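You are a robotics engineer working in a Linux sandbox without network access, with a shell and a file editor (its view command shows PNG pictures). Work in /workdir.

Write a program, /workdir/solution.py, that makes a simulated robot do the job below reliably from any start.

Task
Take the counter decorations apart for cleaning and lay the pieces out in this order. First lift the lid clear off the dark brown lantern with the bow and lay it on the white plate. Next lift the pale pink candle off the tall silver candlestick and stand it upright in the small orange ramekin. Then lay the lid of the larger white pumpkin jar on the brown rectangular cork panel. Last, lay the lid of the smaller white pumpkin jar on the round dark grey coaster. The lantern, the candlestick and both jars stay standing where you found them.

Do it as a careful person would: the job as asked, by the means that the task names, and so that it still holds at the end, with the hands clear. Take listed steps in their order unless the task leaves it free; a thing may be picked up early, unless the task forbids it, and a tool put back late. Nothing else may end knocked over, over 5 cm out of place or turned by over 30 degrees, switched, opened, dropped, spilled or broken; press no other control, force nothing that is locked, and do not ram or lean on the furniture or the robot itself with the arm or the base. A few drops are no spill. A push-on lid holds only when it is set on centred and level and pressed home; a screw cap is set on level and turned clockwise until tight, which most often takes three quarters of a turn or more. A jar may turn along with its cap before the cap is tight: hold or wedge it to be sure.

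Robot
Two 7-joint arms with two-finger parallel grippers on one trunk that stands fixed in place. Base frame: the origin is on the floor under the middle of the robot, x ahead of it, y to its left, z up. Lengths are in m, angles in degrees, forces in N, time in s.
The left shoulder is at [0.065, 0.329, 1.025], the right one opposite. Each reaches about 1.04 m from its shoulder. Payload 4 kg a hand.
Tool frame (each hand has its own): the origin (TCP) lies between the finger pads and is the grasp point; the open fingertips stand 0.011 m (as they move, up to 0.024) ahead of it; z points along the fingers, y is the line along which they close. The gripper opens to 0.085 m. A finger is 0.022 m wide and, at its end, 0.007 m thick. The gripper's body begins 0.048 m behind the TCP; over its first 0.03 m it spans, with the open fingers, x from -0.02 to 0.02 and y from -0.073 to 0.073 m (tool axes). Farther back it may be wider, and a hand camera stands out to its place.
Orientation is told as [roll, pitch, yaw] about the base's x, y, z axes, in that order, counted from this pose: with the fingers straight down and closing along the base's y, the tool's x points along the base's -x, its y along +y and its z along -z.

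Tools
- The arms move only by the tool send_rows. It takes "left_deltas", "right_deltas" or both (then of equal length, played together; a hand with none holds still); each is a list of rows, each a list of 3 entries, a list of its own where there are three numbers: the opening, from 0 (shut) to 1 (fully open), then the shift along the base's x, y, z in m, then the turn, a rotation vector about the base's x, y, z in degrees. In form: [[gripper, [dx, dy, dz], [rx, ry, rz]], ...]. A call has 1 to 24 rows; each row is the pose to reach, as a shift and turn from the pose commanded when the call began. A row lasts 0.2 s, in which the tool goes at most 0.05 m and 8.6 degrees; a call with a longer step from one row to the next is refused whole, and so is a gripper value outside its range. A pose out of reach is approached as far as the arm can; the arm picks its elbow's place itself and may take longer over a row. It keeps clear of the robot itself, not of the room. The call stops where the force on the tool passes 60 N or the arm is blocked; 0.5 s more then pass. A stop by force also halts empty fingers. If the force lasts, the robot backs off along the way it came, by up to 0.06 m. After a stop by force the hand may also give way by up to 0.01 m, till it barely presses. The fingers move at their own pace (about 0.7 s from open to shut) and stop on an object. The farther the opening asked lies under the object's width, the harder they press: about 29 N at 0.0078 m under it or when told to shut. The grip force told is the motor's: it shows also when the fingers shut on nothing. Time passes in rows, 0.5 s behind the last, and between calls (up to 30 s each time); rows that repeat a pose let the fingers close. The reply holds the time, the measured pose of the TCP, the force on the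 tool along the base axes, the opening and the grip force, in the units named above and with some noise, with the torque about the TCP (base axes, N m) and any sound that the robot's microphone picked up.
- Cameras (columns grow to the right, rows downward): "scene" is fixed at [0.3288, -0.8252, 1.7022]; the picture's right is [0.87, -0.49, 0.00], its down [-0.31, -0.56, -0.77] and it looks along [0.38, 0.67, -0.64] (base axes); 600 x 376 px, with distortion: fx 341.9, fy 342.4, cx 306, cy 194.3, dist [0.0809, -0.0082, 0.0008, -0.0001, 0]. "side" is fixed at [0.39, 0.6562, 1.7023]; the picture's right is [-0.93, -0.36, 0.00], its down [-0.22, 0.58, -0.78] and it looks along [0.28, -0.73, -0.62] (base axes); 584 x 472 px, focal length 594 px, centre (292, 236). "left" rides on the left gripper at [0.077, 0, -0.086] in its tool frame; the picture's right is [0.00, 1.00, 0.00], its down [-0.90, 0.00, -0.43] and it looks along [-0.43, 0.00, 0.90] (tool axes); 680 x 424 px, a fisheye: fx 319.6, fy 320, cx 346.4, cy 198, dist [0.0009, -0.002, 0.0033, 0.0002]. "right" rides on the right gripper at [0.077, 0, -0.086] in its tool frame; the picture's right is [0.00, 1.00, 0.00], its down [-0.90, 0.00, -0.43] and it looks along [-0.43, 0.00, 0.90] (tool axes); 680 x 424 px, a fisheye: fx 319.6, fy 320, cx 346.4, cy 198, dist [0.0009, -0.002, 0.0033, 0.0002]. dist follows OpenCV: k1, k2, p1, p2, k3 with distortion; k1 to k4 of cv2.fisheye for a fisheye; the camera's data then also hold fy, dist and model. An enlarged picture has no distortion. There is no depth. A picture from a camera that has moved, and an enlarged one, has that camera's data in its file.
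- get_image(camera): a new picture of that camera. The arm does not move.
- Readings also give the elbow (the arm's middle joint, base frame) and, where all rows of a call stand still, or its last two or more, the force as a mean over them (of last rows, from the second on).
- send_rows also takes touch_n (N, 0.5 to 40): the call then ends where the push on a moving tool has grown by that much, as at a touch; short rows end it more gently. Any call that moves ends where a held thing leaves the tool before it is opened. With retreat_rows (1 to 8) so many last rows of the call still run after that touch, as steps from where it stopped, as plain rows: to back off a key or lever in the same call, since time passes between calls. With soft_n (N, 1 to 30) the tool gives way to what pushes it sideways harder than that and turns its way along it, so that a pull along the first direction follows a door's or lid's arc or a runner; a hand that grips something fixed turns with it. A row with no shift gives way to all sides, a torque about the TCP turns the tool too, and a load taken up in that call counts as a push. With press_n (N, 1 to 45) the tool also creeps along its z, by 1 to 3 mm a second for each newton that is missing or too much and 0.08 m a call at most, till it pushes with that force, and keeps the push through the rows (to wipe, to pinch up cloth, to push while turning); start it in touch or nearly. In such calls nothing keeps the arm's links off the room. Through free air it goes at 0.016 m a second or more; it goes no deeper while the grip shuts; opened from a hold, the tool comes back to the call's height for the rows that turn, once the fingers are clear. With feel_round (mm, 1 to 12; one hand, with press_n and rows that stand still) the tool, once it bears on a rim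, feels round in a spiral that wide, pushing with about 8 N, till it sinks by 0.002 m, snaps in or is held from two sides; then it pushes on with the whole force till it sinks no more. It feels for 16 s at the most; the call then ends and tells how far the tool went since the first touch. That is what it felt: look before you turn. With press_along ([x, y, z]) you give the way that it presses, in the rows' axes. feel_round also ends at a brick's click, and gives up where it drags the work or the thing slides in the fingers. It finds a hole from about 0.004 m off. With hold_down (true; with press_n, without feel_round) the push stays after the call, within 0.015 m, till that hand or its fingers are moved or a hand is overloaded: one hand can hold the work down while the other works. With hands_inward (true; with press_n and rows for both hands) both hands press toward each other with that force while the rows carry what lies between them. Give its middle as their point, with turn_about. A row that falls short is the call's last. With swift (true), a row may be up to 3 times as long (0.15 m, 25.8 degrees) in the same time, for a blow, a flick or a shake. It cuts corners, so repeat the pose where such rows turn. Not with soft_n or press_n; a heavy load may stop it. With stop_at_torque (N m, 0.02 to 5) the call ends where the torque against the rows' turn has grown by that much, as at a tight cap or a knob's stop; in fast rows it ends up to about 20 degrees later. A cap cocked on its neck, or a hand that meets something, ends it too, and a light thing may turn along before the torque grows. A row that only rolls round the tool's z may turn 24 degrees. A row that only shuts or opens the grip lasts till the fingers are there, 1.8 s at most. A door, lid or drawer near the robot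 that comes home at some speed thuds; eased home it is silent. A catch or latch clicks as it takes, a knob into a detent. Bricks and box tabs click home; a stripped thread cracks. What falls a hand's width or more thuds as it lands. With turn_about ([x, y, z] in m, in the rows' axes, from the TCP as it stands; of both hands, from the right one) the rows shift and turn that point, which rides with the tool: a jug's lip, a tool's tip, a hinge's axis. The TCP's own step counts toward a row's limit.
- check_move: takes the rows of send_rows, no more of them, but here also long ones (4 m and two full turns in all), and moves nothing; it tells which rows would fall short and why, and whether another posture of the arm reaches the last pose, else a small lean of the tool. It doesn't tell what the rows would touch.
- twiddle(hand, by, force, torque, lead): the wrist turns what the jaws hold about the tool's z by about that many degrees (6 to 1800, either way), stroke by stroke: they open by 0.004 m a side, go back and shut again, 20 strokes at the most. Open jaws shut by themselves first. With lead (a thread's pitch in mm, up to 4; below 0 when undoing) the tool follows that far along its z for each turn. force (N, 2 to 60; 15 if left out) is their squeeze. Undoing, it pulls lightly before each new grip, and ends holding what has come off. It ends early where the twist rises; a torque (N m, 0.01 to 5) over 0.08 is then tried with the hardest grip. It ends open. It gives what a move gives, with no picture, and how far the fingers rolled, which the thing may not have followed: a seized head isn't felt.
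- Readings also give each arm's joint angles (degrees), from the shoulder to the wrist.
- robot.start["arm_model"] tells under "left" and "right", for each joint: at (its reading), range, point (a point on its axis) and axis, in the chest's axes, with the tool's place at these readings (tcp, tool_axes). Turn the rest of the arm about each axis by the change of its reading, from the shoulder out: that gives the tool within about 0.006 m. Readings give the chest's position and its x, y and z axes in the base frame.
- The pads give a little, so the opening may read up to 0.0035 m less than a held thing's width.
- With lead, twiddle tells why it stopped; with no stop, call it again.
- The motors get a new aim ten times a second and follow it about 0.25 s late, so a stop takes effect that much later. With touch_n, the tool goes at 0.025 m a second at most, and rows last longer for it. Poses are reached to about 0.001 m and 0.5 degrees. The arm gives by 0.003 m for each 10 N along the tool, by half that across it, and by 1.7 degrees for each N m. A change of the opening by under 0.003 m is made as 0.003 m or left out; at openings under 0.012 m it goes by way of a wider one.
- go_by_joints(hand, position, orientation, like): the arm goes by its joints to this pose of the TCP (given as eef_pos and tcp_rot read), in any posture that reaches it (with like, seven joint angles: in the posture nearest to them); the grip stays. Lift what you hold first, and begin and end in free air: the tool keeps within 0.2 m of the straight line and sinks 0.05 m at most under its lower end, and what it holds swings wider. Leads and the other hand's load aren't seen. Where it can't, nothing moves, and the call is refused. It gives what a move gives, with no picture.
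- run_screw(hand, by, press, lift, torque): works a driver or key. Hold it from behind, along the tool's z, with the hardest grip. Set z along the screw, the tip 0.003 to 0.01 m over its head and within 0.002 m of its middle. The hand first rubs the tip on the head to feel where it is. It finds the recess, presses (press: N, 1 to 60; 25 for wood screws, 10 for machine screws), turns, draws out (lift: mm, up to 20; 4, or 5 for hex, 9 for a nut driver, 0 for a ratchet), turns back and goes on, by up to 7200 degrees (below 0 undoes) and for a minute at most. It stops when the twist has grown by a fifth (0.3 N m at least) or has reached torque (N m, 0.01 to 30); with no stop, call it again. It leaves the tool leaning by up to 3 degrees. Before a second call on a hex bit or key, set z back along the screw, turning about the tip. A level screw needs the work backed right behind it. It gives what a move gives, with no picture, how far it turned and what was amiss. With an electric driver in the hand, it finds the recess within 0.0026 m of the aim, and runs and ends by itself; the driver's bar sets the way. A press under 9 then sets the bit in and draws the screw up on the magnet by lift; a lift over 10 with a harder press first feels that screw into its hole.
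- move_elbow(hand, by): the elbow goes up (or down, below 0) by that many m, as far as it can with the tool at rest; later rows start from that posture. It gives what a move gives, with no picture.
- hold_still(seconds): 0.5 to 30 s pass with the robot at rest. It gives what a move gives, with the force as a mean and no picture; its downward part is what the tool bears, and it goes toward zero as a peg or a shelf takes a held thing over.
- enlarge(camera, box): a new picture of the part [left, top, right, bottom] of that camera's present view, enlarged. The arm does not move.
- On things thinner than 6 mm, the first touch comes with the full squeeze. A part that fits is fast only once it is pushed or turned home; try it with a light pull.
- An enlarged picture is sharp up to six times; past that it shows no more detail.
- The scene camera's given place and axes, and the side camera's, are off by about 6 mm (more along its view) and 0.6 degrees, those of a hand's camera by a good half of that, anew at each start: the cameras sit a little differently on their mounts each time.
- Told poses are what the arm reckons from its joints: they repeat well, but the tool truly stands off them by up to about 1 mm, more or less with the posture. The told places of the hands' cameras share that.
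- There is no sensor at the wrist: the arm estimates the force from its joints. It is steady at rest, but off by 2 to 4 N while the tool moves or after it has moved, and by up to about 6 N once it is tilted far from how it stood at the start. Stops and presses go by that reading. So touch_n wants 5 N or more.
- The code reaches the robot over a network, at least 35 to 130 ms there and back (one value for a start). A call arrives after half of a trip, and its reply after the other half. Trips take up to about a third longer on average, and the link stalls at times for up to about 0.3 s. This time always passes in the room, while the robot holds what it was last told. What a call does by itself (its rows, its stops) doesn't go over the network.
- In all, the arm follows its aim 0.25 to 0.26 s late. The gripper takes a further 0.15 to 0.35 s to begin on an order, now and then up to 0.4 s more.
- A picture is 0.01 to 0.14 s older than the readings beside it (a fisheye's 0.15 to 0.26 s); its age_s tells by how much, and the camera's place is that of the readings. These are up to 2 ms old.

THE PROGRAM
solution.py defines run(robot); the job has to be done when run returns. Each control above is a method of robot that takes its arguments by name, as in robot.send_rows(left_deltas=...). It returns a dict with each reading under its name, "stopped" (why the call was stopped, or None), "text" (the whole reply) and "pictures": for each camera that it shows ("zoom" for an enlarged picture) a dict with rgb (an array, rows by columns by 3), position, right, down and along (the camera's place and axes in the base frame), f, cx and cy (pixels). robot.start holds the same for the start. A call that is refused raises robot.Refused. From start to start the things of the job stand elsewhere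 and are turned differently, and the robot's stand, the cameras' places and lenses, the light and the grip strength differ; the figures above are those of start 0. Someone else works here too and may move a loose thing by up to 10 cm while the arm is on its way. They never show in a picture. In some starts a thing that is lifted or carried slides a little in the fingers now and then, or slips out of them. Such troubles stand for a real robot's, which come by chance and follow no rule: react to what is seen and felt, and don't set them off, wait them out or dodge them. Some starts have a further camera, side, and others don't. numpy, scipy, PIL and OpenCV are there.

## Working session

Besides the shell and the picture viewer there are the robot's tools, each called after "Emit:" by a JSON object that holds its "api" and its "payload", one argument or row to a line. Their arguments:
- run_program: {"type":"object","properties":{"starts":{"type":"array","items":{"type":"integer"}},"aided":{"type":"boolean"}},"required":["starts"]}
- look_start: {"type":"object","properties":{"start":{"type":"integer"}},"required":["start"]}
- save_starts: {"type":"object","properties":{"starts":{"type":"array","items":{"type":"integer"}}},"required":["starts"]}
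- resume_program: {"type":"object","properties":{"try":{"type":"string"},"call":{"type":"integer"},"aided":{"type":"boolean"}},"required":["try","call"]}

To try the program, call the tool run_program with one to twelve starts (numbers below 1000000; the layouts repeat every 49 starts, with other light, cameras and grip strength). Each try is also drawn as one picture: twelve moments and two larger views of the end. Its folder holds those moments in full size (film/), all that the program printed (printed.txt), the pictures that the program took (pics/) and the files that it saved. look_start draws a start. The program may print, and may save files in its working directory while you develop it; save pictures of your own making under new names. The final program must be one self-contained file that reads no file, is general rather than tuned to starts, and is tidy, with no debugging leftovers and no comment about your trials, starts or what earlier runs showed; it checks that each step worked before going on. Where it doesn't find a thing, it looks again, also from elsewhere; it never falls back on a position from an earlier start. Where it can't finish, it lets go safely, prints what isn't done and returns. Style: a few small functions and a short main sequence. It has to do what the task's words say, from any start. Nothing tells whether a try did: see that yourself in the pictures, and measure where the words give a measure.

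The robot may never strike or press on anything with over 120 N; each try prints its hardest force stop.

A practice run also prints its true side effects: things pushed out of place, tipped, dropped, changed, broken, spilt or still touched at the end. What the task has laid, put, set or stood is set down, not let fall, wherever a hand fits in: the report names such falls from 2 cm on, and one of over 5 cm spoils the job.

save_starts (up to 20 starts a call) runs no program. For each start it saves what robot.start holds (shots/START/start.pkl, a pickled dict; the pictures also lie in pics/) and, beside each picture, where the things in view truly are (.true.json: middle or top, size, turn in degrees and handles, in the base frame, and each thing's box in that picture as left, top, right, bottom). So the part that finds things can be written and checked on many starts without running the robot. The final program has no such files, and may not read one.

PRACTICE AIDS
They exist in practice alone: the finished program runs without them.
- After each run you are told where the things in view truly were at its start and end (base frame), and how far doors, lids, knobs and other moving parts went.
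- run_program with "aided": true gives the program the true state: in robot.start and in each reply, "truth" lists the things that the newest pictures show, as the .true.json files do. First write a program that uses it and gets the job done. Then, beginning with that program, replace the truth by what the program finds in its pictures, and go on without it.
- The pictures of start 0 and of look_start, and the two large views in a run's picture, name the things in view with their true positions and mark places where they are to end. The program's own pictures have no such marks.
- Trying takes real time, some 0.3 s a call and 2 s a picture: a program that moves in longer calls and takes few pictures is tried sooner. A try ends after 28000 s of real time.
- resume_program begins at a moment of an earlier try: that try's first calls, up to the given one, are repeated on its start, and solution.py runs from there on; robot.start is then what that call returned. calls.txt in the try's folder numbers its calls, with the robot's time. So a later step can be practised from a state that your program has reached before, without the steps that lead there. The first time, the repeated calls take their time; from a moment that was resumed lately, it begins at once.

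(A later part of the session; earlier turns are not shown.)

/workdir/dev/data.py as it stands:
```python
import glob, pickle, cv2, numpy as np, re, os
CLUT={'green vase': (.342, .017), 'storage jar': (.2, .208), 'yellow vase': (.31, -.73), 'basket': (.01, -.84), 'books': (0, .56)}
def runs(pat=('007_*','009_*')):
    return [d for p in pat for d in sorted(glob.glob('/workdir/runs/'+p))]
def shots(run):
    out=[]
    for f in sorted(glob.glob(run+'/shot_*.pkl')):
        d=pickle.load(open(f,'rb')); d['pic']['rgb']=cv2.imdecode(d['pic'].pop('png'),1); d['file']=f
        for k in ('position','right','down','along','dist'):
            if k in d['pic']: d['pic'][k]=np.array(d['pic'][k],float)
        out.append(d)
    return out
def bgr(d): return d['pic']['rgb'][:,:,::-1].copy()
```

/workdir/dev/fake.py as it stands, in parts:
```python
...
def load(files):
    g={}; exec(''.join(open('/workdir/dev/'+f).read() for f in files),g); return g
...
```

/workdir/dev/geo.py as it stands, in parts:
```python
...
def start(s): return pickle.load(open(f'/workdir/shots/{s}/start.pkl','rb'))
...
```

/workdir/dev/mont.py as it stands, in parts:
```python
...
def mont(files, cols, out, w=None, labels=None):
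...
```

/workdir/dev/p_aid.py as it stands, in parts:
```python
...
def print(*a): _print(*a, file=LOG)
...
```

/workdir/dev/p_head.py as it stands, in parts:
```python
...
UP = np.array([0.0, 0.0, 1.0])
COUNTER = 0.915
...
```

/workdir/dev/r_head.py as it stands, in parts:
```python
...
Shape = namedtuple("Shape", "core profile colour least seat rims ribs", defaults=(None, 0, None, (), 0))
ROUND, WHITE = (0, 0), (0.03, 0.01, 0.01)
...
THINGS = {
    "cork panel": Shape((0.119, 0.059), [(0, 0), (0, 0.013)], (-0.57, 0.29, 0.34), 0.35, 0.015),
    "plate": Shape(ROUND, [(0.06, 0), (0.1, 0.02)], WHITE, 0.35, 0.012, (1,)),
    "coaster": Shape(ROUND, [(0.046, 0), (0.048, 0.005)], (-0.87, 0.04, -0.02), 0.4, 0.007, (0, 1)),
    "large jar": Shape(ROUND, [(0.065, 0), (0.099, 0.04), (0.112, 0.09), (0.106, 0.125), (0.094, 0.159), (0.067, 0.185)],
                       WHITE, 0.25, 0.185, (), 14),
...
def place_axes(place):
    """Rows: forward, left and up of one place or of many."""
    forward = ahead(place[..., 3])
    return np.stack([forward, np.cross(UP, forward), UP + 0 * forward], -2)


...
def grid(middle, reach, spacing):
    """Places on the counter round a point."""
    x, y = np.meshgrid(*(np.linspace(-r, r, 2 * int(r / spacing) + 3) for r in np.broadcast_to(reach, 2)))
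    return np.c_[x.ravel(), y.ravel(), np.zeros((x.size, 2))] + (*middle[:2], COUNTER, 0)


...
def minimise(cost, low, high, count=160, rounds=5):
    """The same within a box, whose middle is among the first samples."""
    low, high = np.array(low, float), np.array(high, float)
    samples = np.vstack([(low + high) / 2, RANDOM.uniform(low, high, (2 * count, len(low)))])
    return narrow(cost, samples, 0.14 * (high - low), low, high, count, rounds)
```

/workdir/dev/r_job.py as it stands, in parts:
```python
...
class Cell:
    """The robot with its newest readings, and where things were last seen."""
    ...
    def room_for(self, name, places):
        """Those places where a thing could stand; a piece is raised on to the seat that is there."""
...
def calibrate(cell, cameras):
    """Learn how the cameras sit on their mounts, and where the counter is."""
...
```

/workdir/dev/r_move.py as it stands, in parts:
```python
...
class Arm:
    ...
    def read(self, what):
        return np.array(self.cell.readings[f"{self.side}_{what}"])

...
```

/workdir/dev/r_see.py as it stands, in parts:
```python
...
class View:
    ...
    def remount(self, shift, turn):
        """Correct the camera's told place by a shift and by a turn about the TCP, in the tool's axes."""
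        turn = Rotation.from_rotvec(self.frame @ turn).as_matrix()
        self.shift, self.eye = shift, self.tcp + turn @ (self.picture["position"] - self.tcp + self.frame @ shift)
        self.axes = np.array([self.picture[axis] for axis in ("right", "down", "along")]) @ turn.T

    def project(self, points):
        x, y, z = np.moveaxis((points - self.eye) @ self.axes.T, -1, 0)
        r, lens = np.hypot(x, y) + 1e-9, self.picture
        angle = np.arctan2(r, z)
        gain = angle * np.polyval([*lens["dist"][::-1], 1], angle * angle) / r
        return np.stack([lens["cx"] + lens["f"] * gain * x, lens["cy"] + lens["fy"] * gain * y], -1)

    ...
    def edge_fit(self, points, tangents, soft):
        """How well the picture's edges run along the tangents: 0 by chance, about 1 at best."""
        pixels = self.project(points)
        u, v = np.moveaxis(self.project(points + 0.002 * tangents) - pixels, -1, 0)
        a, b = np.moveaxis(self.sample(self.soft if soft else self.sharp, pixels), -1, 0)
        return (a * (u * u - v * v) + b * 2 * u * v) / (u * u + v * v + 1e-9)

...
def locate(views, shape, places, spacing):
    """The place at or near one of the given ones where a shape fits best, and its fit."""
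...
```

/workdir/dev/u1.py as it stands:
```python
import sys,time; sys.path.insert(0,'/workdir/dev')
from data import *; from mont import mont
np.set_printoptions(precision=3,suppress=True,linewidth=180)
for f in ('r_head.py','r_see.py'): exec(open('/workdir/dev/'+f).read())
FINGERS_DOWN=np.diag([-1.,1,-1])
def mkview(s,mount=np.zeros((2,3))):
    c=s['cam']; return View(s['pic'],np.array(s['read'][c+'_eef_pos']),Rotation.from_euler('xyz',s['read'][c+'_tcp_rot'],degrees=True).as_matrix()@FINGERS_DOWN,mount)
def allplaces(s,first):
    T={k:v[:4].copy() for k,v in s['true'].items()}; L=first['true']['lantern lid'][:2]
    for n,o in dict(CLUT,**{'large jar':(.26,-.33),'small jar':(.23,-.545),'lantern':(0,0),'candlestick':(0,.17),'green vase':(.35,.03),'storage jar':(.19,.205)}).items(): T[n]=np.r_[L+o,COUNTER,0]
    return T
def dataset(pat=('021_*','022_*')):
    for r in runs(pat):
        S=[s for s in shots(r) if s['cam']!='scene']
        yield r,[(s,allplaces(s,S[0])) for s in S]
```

View /workdir/dev/m1.png

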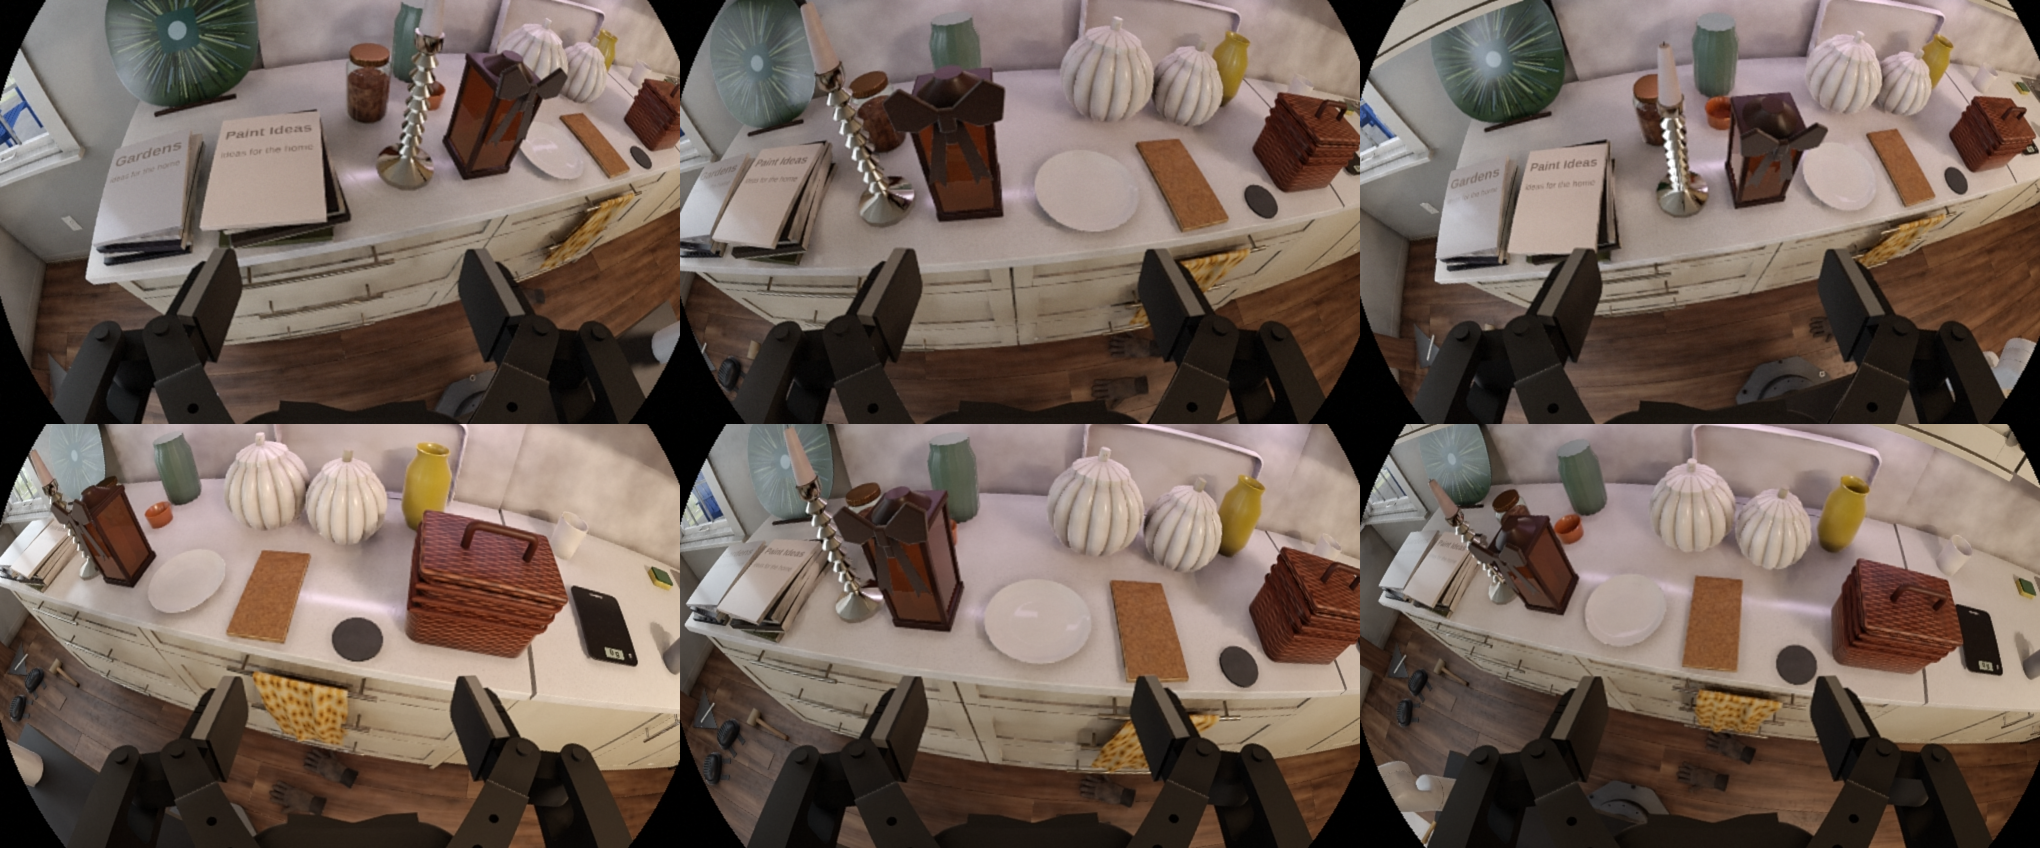

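```bash
cd /workdir/dev; cat > u5.py <<'E'
exec(open('u1.py').read())
PIECES=('lantern lid','candle','large lid','small lid'); HOME=dict(zip(PIECES,('lantern','candlestick','large jar','small jar')))
exec(open('r_move.py').read()); exec(open('r_job.py').read().split('# ---------------------------------------------------------------- the job')[0])
class robot: start=pickle.load(open('/workdir/shots/0/start.pkl','rb'))
def cells():
    import os
    C=pickle.load(open('cal5.pkl','rb')) if os.path.exists('cal5.pkl') else {}
    for r,D in dataset():
        V=[mkview(s) for s,T in D]; T=D[-1][1]; cell=Cell(robot)
        if r not in C:
            calibrate(cell,[V[:3],V[3:]]); C[r]=(cell.counter,[a.mount for a in cell.arms.values()]); pickle.dump(C,open('cal5.pkl','wb'))
        cell.counter,M=C[r]
        for k,v in enumerate(V): v.remount(*M[k//3])
        yield r,cell,V,T
E
cat > u6.py <<'E'
exec(open('u5.py').read())
for r,cell,V,T in cells():
    cell.places={n:p for n,p in T.items() if n in THINGS and n not in PIECES+('candlestick','ramekin')}
    out=[]
    for prof,rims,col in (([(0.062,0),(0.015,0.04)],(0,),(-0.35,.01,.05)),([(0.062,0),(0.06,0.004),(0.015,0.035)],(0,),(-0.35,.04,.08)),([(0.06,0),(0.015,0.045)],(0,),(-0.35,.04,.08))):
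        sh=Shape(ROUND,prof,col,0.1,0.3,rims); pl=cell.room_for('candlestick',grid(cell.counter,(.35,.85),.01))
        p,q=locate(V,sh,pl,.01); p2,q2=locate(V,sh,pl[np.linalg.norm(pl[:,:2]-T['candlestick'][:2],axis=1)>.08],.01)
        out.append('%s %.2f / %.2f %s'%((p-T['candlestick'])[:2]*1e3,q,q2,(p2-T['lantern'])[:2].round(2)))
    print(r[-8:],' | '.join(out),flush=True)
E
time python3 u6.py
```

```text
1_start0 [0.261 1.614] 0.31 / 0.27 [ 0.02 -0.56] | [-0.016  1.527] 0.50 / 0.26 [-0.04  0.41] | [-1.936  1.729] 0.29 / 0.26 [ 0.13 -0.61]
_start21 [-2.562  3.328] 0.33 / 0.21 [-0.03  0.29] | [-2.407  3.65 ] 0.46 / 0.31 [-0.04  0.4 ] | [-4.089  3.465] 0.29 / 0.26 [ 0.13 -0.6 ]
2_start5 [0.318 0.946] 0.34 / 0.20 [-0.02  0.28] | [0.185 0.868] 0.55 / 0.29 [-0.03  0.39] | [-1.31  2.53] 0.32 / 0.19 [-0.01  0.29]
_start50 [0.317 2.448] 0.32 / 0.21 [-0.03  0.28] | [0.33  2.797] 0.47 / 0.26 [-0.04  0.41] | [-1.615  1.698] 0.28 / 0.24 [-0.04  0.4 ]
_start53 [0.47  2.086] 0.32 / 0.22 [-0.    0.28] | [-0.029  1.391] 0.49 / 0.28 [-0.07  0.38] | [-1.383  0.174] 0.29 / 0.23 [ 0.13 -0.61]
_start56 [-0.307  0.039] 0.32 / 0.29 [0.01 0.39] | [-0.6   -0.247] 0.51 / 0.34 [-0.02  0.39] | [-2.581 -0.529] 0.30 / 0.28 [0.02 0.39]
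_start58 [-0.302  0.501] 0.33 / 0.29 [0.02 0.39] | [-0.879 -0.066] 0.50 / 0.36 [0.01 0.39] | [-2.7  -0.28] 0.30 / 0.23 [ 0.14 -0.62]
_start61 [-1.275  0.627] 0.32 / 0.24 [-0.03  0.27] | [-1.464  0.737] 0.46 / 0.30 [-0.04  0.41] | [-3.193  0.528] 0.27 / 0.25 [-0.01  0.39]
_start63 [5.005 2.147] 0.28 / 0.21 [-0.01  0.28] | [4.541 1.579] 0.44 / 0.28 [0.01 0.39] | [ 136.375 -784.621] 0.24 / 0.24 [ 0.14 -0.61]
real	1m42.189s
user	1m32.372s
sys	0m6.871s
```

```bash
cd /workdir/dev; cat > u7.py <<'E'
exec(open('u5.py').read())
A=list(cells())
ims=[]
for r,cell,V,T in A[:1]+A[3:4]:
    for v in V:
        c=v.project(T['candlestick'][None,None,:3]+(0,0,.03))[0,0]; x,y=int(c[0]),int(c[1])
        im=cv2.copyMakeBorder(v.picture['rgb'][:,:,::-1],60,60,60,60,0)[y:y+120,x:x+120]
        ims.append(cv2.resize(im,None,fx=2.7,fy=2.7,interpolation=cv2.INTER_CUBIC))
mont(ims,6,'m1.png')
def score(x):
    sh=Shape(ROUND,[(x[0],0),(x[0]-x[1],x[2]),(x[3],x[4])],tuple(x[5:8]),0.1,0.3,(0,))
    return np.mean([fit(V,sh,grid(T['candlestick'],.003,.002)).max() for r,cell,V,T in A])
from scipy.optimize import minimize
x0=np.array([.062,.002,.004,.015,.035,-.35,.04,.08]); sc=np.array([.002,.002,.002,.004,.005,.2,.04,.04])
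res=minimize(lambda u:-score(x0+u*sc),np.zeros(8),method='Nelder-Mead',options=dict(maxfev=250,initial_simplex=np.vstack([np.zeros(8),np.eye(8)])))
print(score(x0),-res.fun,(x0+res.x*sc).round(4).tolist())
E
time python3 u7.py
```

```text
0.48152330148726946 1.0783112487934345 [0.0619, -0.0065, 0.0053, 0.0226, 0.0374, -0.5858, 0.0441, 0.1385]
real	0m11.572s
user	0m10.918s
sys	0m0.609s
```

View /workdir/dev/m1.png

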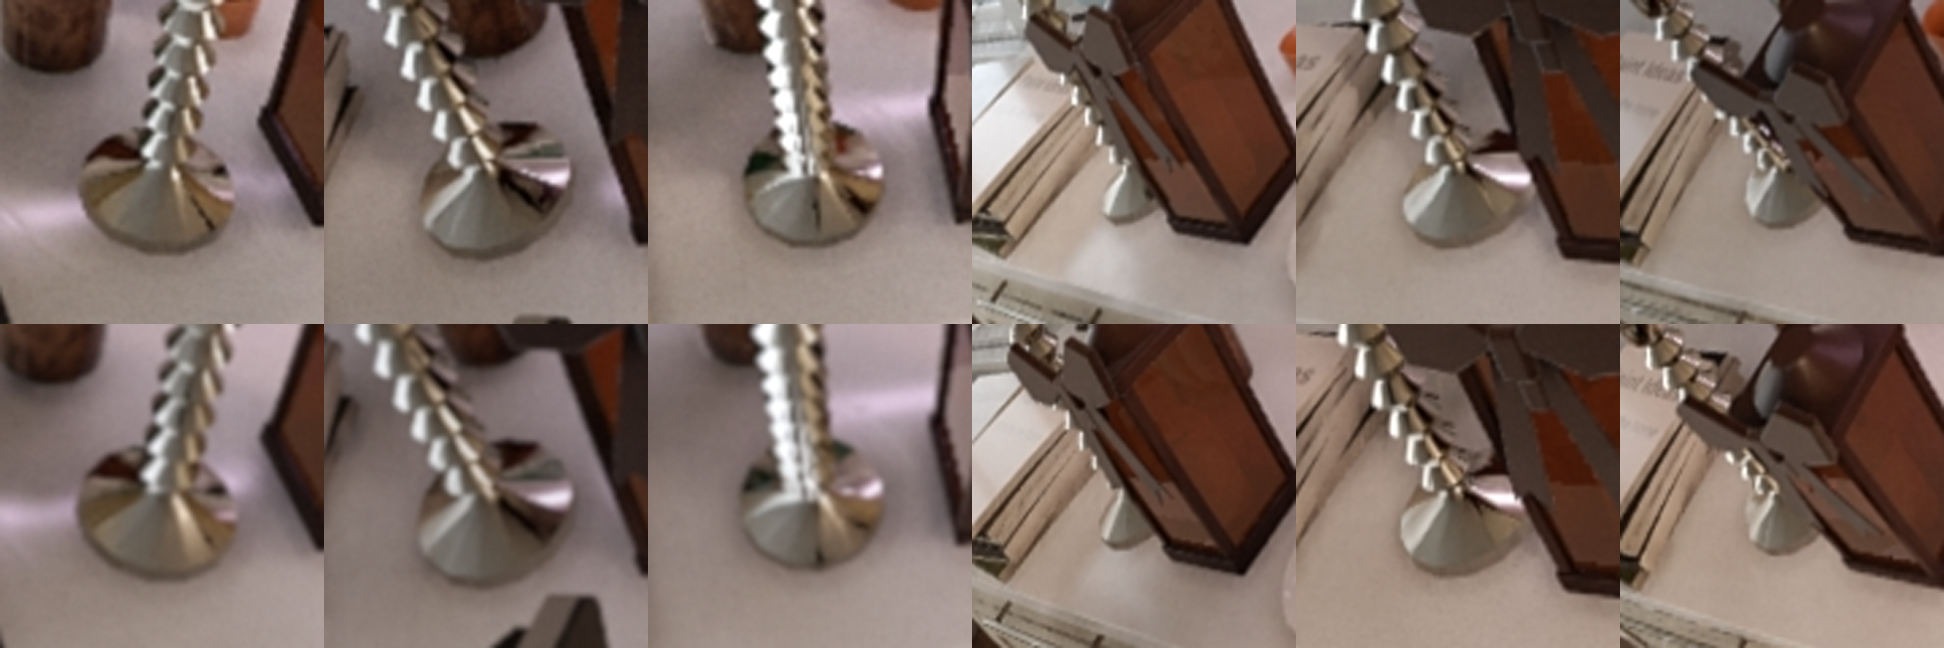

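```bash
cd /workdir/dev; cat > u6.py <<'E'
exec(open('u5.py').read())
for r,cell,V,T in cells():
    cell.places={n:p for n,p in T.items() if n in THINGS and n not in PIECES+('candlestick','ramekin')}
    out=[]
    for sh,z in ((Shape(ROUND,[(0.062,0),(0.061,0.004),(0.015,0.035)],(-0.5,.04,.12),0.1,0.3,(0,1)),0),(Shape(ROUND,[(0.062,0),(0.061,0.004),(0.015,0.035)],(-0.55,.04,.13),0.1,0.3,(0,)),0),(THINGS['candle'],0.3)):
        pl=cell.room_for('candlestick',grid(cell.counter,(.35,.85),.01))+(0,0,z,0)
        p,q=locate(V,sh,pl,.01); p2,q2=locate(V,sh,pl[np.linalg.norm(pl[:,:2]-T['candlestick'][:2],axis=1)>.08],.01)
        out.append('%s %.2f / %.2f %s'%((p-T['candlestick'])[:2]*1e3,q,q2,(p2-T['lantern'])[:2].round(2)))
    print(r[-8:],' | '.join(out),flush=True)
E
time python3 u6.py
```

```text
1_start0 [-1.877  1.111] 0.42 / 0.30 [-0.07  0.39] | [0.135 1.615] 0.57 / 0.33 [-0.07  0.39] | [-0.863  1.563] 0.54 / 0.27 [0.02 0.22]
_start21 [-4.223  2.891] 0.42 / 0.32 [-0.04  0.39] | [-2.457  2.873] 0.55 / 0.32 [-0.08  0.39] | [-2.068  2.789] 0.59 / 0.24 [0.15 0.3 ]
2_start5 [-1.447  1.047] 0.45 / 0.33 [-0.07  0.38] | [0.171 0.74 ] 0.63 / 0.36 [-0.07  0.38] | [-0.15   0.918] 0.56 / 0.21 [-0.13 -0.27]
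_start50 [-1.437  2.578] 0.42 / 0.27 [-0.04  0.39] | [0.316 2.457] 0.56 / 0.31 [-0.07  0.41] | [-1.578  1.591] 0.54 / 0.23 [0.05 0.23]
_start53 [-1.491  0.861] 0.43 / 0.27 [-0.04  0.39] | [0.202 1.018] 0.58 / 0.28 [-0.07  0.38] | [-0.548  1.105] 0.55 / 0.23 [0.13 0.32]
_start56 [-3.543 -2.516] 0.39 / 0.34 [-0.04  0.39] | [-0.563 -0.484] 0.58 / 0.38 [-0.07  0.39] | [-1.437 -0.518] 0.65 / 0.29 [0.13 0.28]
_start58 [-3.038 -1.116] 0.42 / 0.33 [-0.04  0.39] | [-1.25  -2.535] 0.54 / 0.35 [-0.04  0.39] | [-1.033  0.02 ] 0.66 / 0.27 [0.14 0.29]
_start61 [-2.839  0.371] 0.41 / 0.29 [-0.03  0.39] | [-1.738  0.491] 0.55 / 0.37 [-0.07  0.38] | [0.547 1.105] 0.63 / 0.22 [-0.15 -0.19]
_start63 [3.116 0.694] 0.38 / 0.28 [-0.03  0.39] | [4.611 0.91 ] 0.54 / 0.32 [-0.07  0.39] | [1.14  0.164] 0.50 / 0.21 [-0.05 -0.54]
real	0m54.664s
user	0m50.396s
sys	0m3.261s
```

```bash
cd /workdir/dev; cat > u8.py <<'E'
exec(open('u5.py').read())
A=list(cells())
y=np.linspace(-.7,.7,57)
def line(V,x,z,soft=False):
    P=np.c_[0*y+x,y,0*y+z][None]; t=np.tile([0,1.,0],(1,len(y),1))
    return [v.edge_fit(P,t,soft).mean() for v in V]
for r,cell,V,T in A[:4]:
    L=T['lantern'][0]
    print(r[-8:], (cell.counter[0]-L-.165)*1e3, cell.counter[3])
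    for z in (.915,.885,.875):
        print(' z',z,' '.join('%3.0f'%(100*np.mean(line(V,L-.14+d,z))) for d in np.arange(-.03,.0301,.003)))
    print(' back  ',' '.join('%3.0f'%(100*np.mean(line(V,L+.47+d,.915))) for d in np.arange(-.05,.0501,.005)))
E
time python3 u8.py
```

```text
1_start0 -8.65166143650073 -0.38553774829238563
 z 0.915   5  13  32  58  69  51  28  22  24  23  22  15  12  15  17  15  10   9   8   6   6
 z 0.885  38  32  33  24  12  11  17  42  71  68  37  14  15  23  25  26  22  17  17  16  14
 z 0.875  25  39  35  31  31  21  13  13  29  57  71  54  25  12  18  25  25  26  21  16  15
 back   -10  -9 -10 -10 -10  -8  -5   2  11  17  20  16   9   3   1   1   2   3   2  -0  -2
_start21 -8.531342980266892 -0.3699272397709967
 z 0.915  35  32  24  24  41  47  39  35  31  24  18  11   8   7   6   6   9  11  10   9   9
 z 0.885  18  22  31  34  30  29  27  38  56  52  33  24  24  21  18  12   9   7   6   6   8
 z 0.875  18  18  20  28  31  27  28  30  37  54  55  35  22  22  22  18  14   9   6   5   6
 back    -8  -8  -7  -7  -6  -3   4  11  18  19  15   8   2  -1  -1  -1  -0   0   0  -0  -1
2_start5 -14.519593357621957 -0.6402631612473298
 z 0.915   4  13  34  61  71  51  30  25  26  24  24  16   9   9  12  15  16  15  13  10  11
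 z 0.885  37  30  31  21  12  12  19  46  74  70  39  16  16  24  24  24  19  11  10  11  12
 z 0.875  28  39  32  29  28  18  12  13  30  59  72  56  26  13  18  25  24  24  19  12  11
 back   -11 -10 -10 -10  -9  -7  -5   1  10  17  21  17  10   3   0   1   2   2   0  -2  -3
_start50 -17.15056614620189 0.17153785279491232
 z 0.915  35  35  30  24  41  51  41  33  28  20  18  12   7   7   9  10  12  11  10  10  11
 z 0.885  21  16  28  36  26  28  28  32  54  58  38  22  20  18  17  14   9   8   9  10  11
 z 0.875  23  20  16  25  35  27  28  33  33  51  60  43  21  18  18  17  16  11   8   8   9
 back    -6  -5  -6  -7  -7  -7  -5  -2   4  12  18  18  12   4  -1  -1   0   1   2   1   1
real	0m3.115s
user	0m2.698s
sys	0m0.508s
```

```bash
cd /workdir/dev; cat > u8.py <<'E'
exec(open('u5.py').read())
A=list(cells())
for r,cell,V,T in A:
    L=T['lantern'][0]; out=[]
    for sh in (Shape((0.305, 0.7), [(0, -0.04), (0, 0)], WHITE, 0.1),Shape((0.305, 0.6), [(0, -0.04), (0, 0)], (-.2,.02,.05), 0.1)):
      for k in range(2):
        c=minimise(lambda at: -sum(v.fit(sh, at, True) for v in V), (0.6, 0, COUNTER, -15), (1.1, 0, COUNTER, 15), 800)
        out.append('%5.1f %5.2f %.2f'%((c[0]-L-.165)*1e3,c[3],fit(V,sh,c[None],True)[0]))
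    print(r[-8:],' | '.join(out))
E
time python3 u8.py
```

```text
1_start0 -19.3  0.10 0.27 | -18.9  0.18 0.27 | -18.5  0.06 0.25 | -18.5  0.05 0.25
_start21  -5.2 -0.02 0.26 |  -4.7  0.09 0.25 | -14.6  0.16 0.19 | -14.5  0.08 0.19
2_start5 -19.6 -0.00 0.27 | -20.0  0.04 0.27 |  -0.9 -0.02 0.25 |  -0.5 -0.12 0.25
_start50 -13.1  0.79 0.26 | -13.4  0.77 0.26 |  -6.1 -0.73 0.26 |  -6.1 -0.72 0.26
_start53 -15.0  0.64 0.26 | -14.9  0.62 0.26 |  -8.9 -0.87 0.25 |  -8.9 -0.90 0.25
_start56 -19.0  0.05 0.29 | -18.6  0.02 0.29 | -19.0  0.15 0.26 | -19.7  0.02 0.26
_start58 -19.1 -0.08 0.27 | -19.3 -0.03 0.27 | -19.8  0.07 0.26 | -19.5  0.02 0.26
_start61 -14.5  0.18 0.25 | -10.7  0.70 0.24 | -11.5 -0.51 0.19 | -14.4 -0.11 0.19
_start63   2.9 -0.19 0.23 |   2.7 -0.28 0.23 | -16.8 -0.20 0.16 | -16.3 -0.09 0.17
real	0m22.963s
user	0m21.508s
sys	0m0.854s
```

```bash
cd /workdir/dev; cat > u8.py <<'E'
exec(open('u5.py').read())
A=list(cells())
def counter_edge(views,soft):
    def cost(places):
        along = place_axes(places)[:, 1:2]
        points = places[:, None, :3] + np.linspace(-0.7, 0.7, 40)[:, None] * along - 0.04 * UP
        return -sum(view.edge_fit(points, along, soft).mean(1) for view in views)
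    c=minimise(cost, (0.3, 0, COUNTER, -15), (0.8, 0, COUNTER, 15), 800)
    P=grid(c,(.25,0),.002); P=P[np.abs(P[:,0]-c[0])>.015]
    return c,-cost(c[None])[0]/6,-cost(P).min()/6
for r,cell,V,T in A:
    L=T['lantern'][0]; out=[]
    for soft in (True,True,False):
        c,q,q2=counter_edge(V,soft)
        out.append('%5.1f %5.2f %.2f/%.2f'%((c[0]-L+.14)*1e3,c[3],q,q2))
    print(r[-8:],' | '.join(out))
E
time python3 u8.py
```

```text
1_start0  -0.0  0.00 0.72/0.49 |  -0.5  0.05 0.72/0.49 |   0.1  0.15 0.71/0.41
_start21  -2.3  0.29 0.64/0.43 |  -2.7  0.26 0.64/0.43 |  -1.4  0.21 0.59/0.32
2_start5  -0.4 -0.05 0.74/0.47 |  -0.0  0.14 0.74/0.47 |  -0.3 -0.04 0.73/0.38
_start50  -1.4  0.13 0.65/0.43 |  -1.2  0.03 0.65/0.43 |  -0.6  0.09 0.61/0.35
_start53  -1.0  0.01 0.62/0.43 |  -1.2  0.04 0.62/0.43 |  -0.8  0.03 0.59/0.35
_start56  -0.1 -0.04 0.75/0.48 |   0.5  0.01 0.75/0.48 |  -0.1  0.15 0.73/0.39
_start58  -0.7  0.12 0.71/0.47 |  -0.5  0.03 0.71/0.47 |  -0.6  0.10 0.71/0.38
_start61  -2.5  0.06 0.60/0.43 |  -2.3  0.16 0.60/0.43 |  -1.6  0.06 0.57/0.34
_start63   2.7 -0.09 0.60/0.44 |   3.0  0.02 0.59/0.44 |   3.4 -0.03 0.61/0.34
real	0m6.409s
user	0m5.680s
sys	0m0.482s
```

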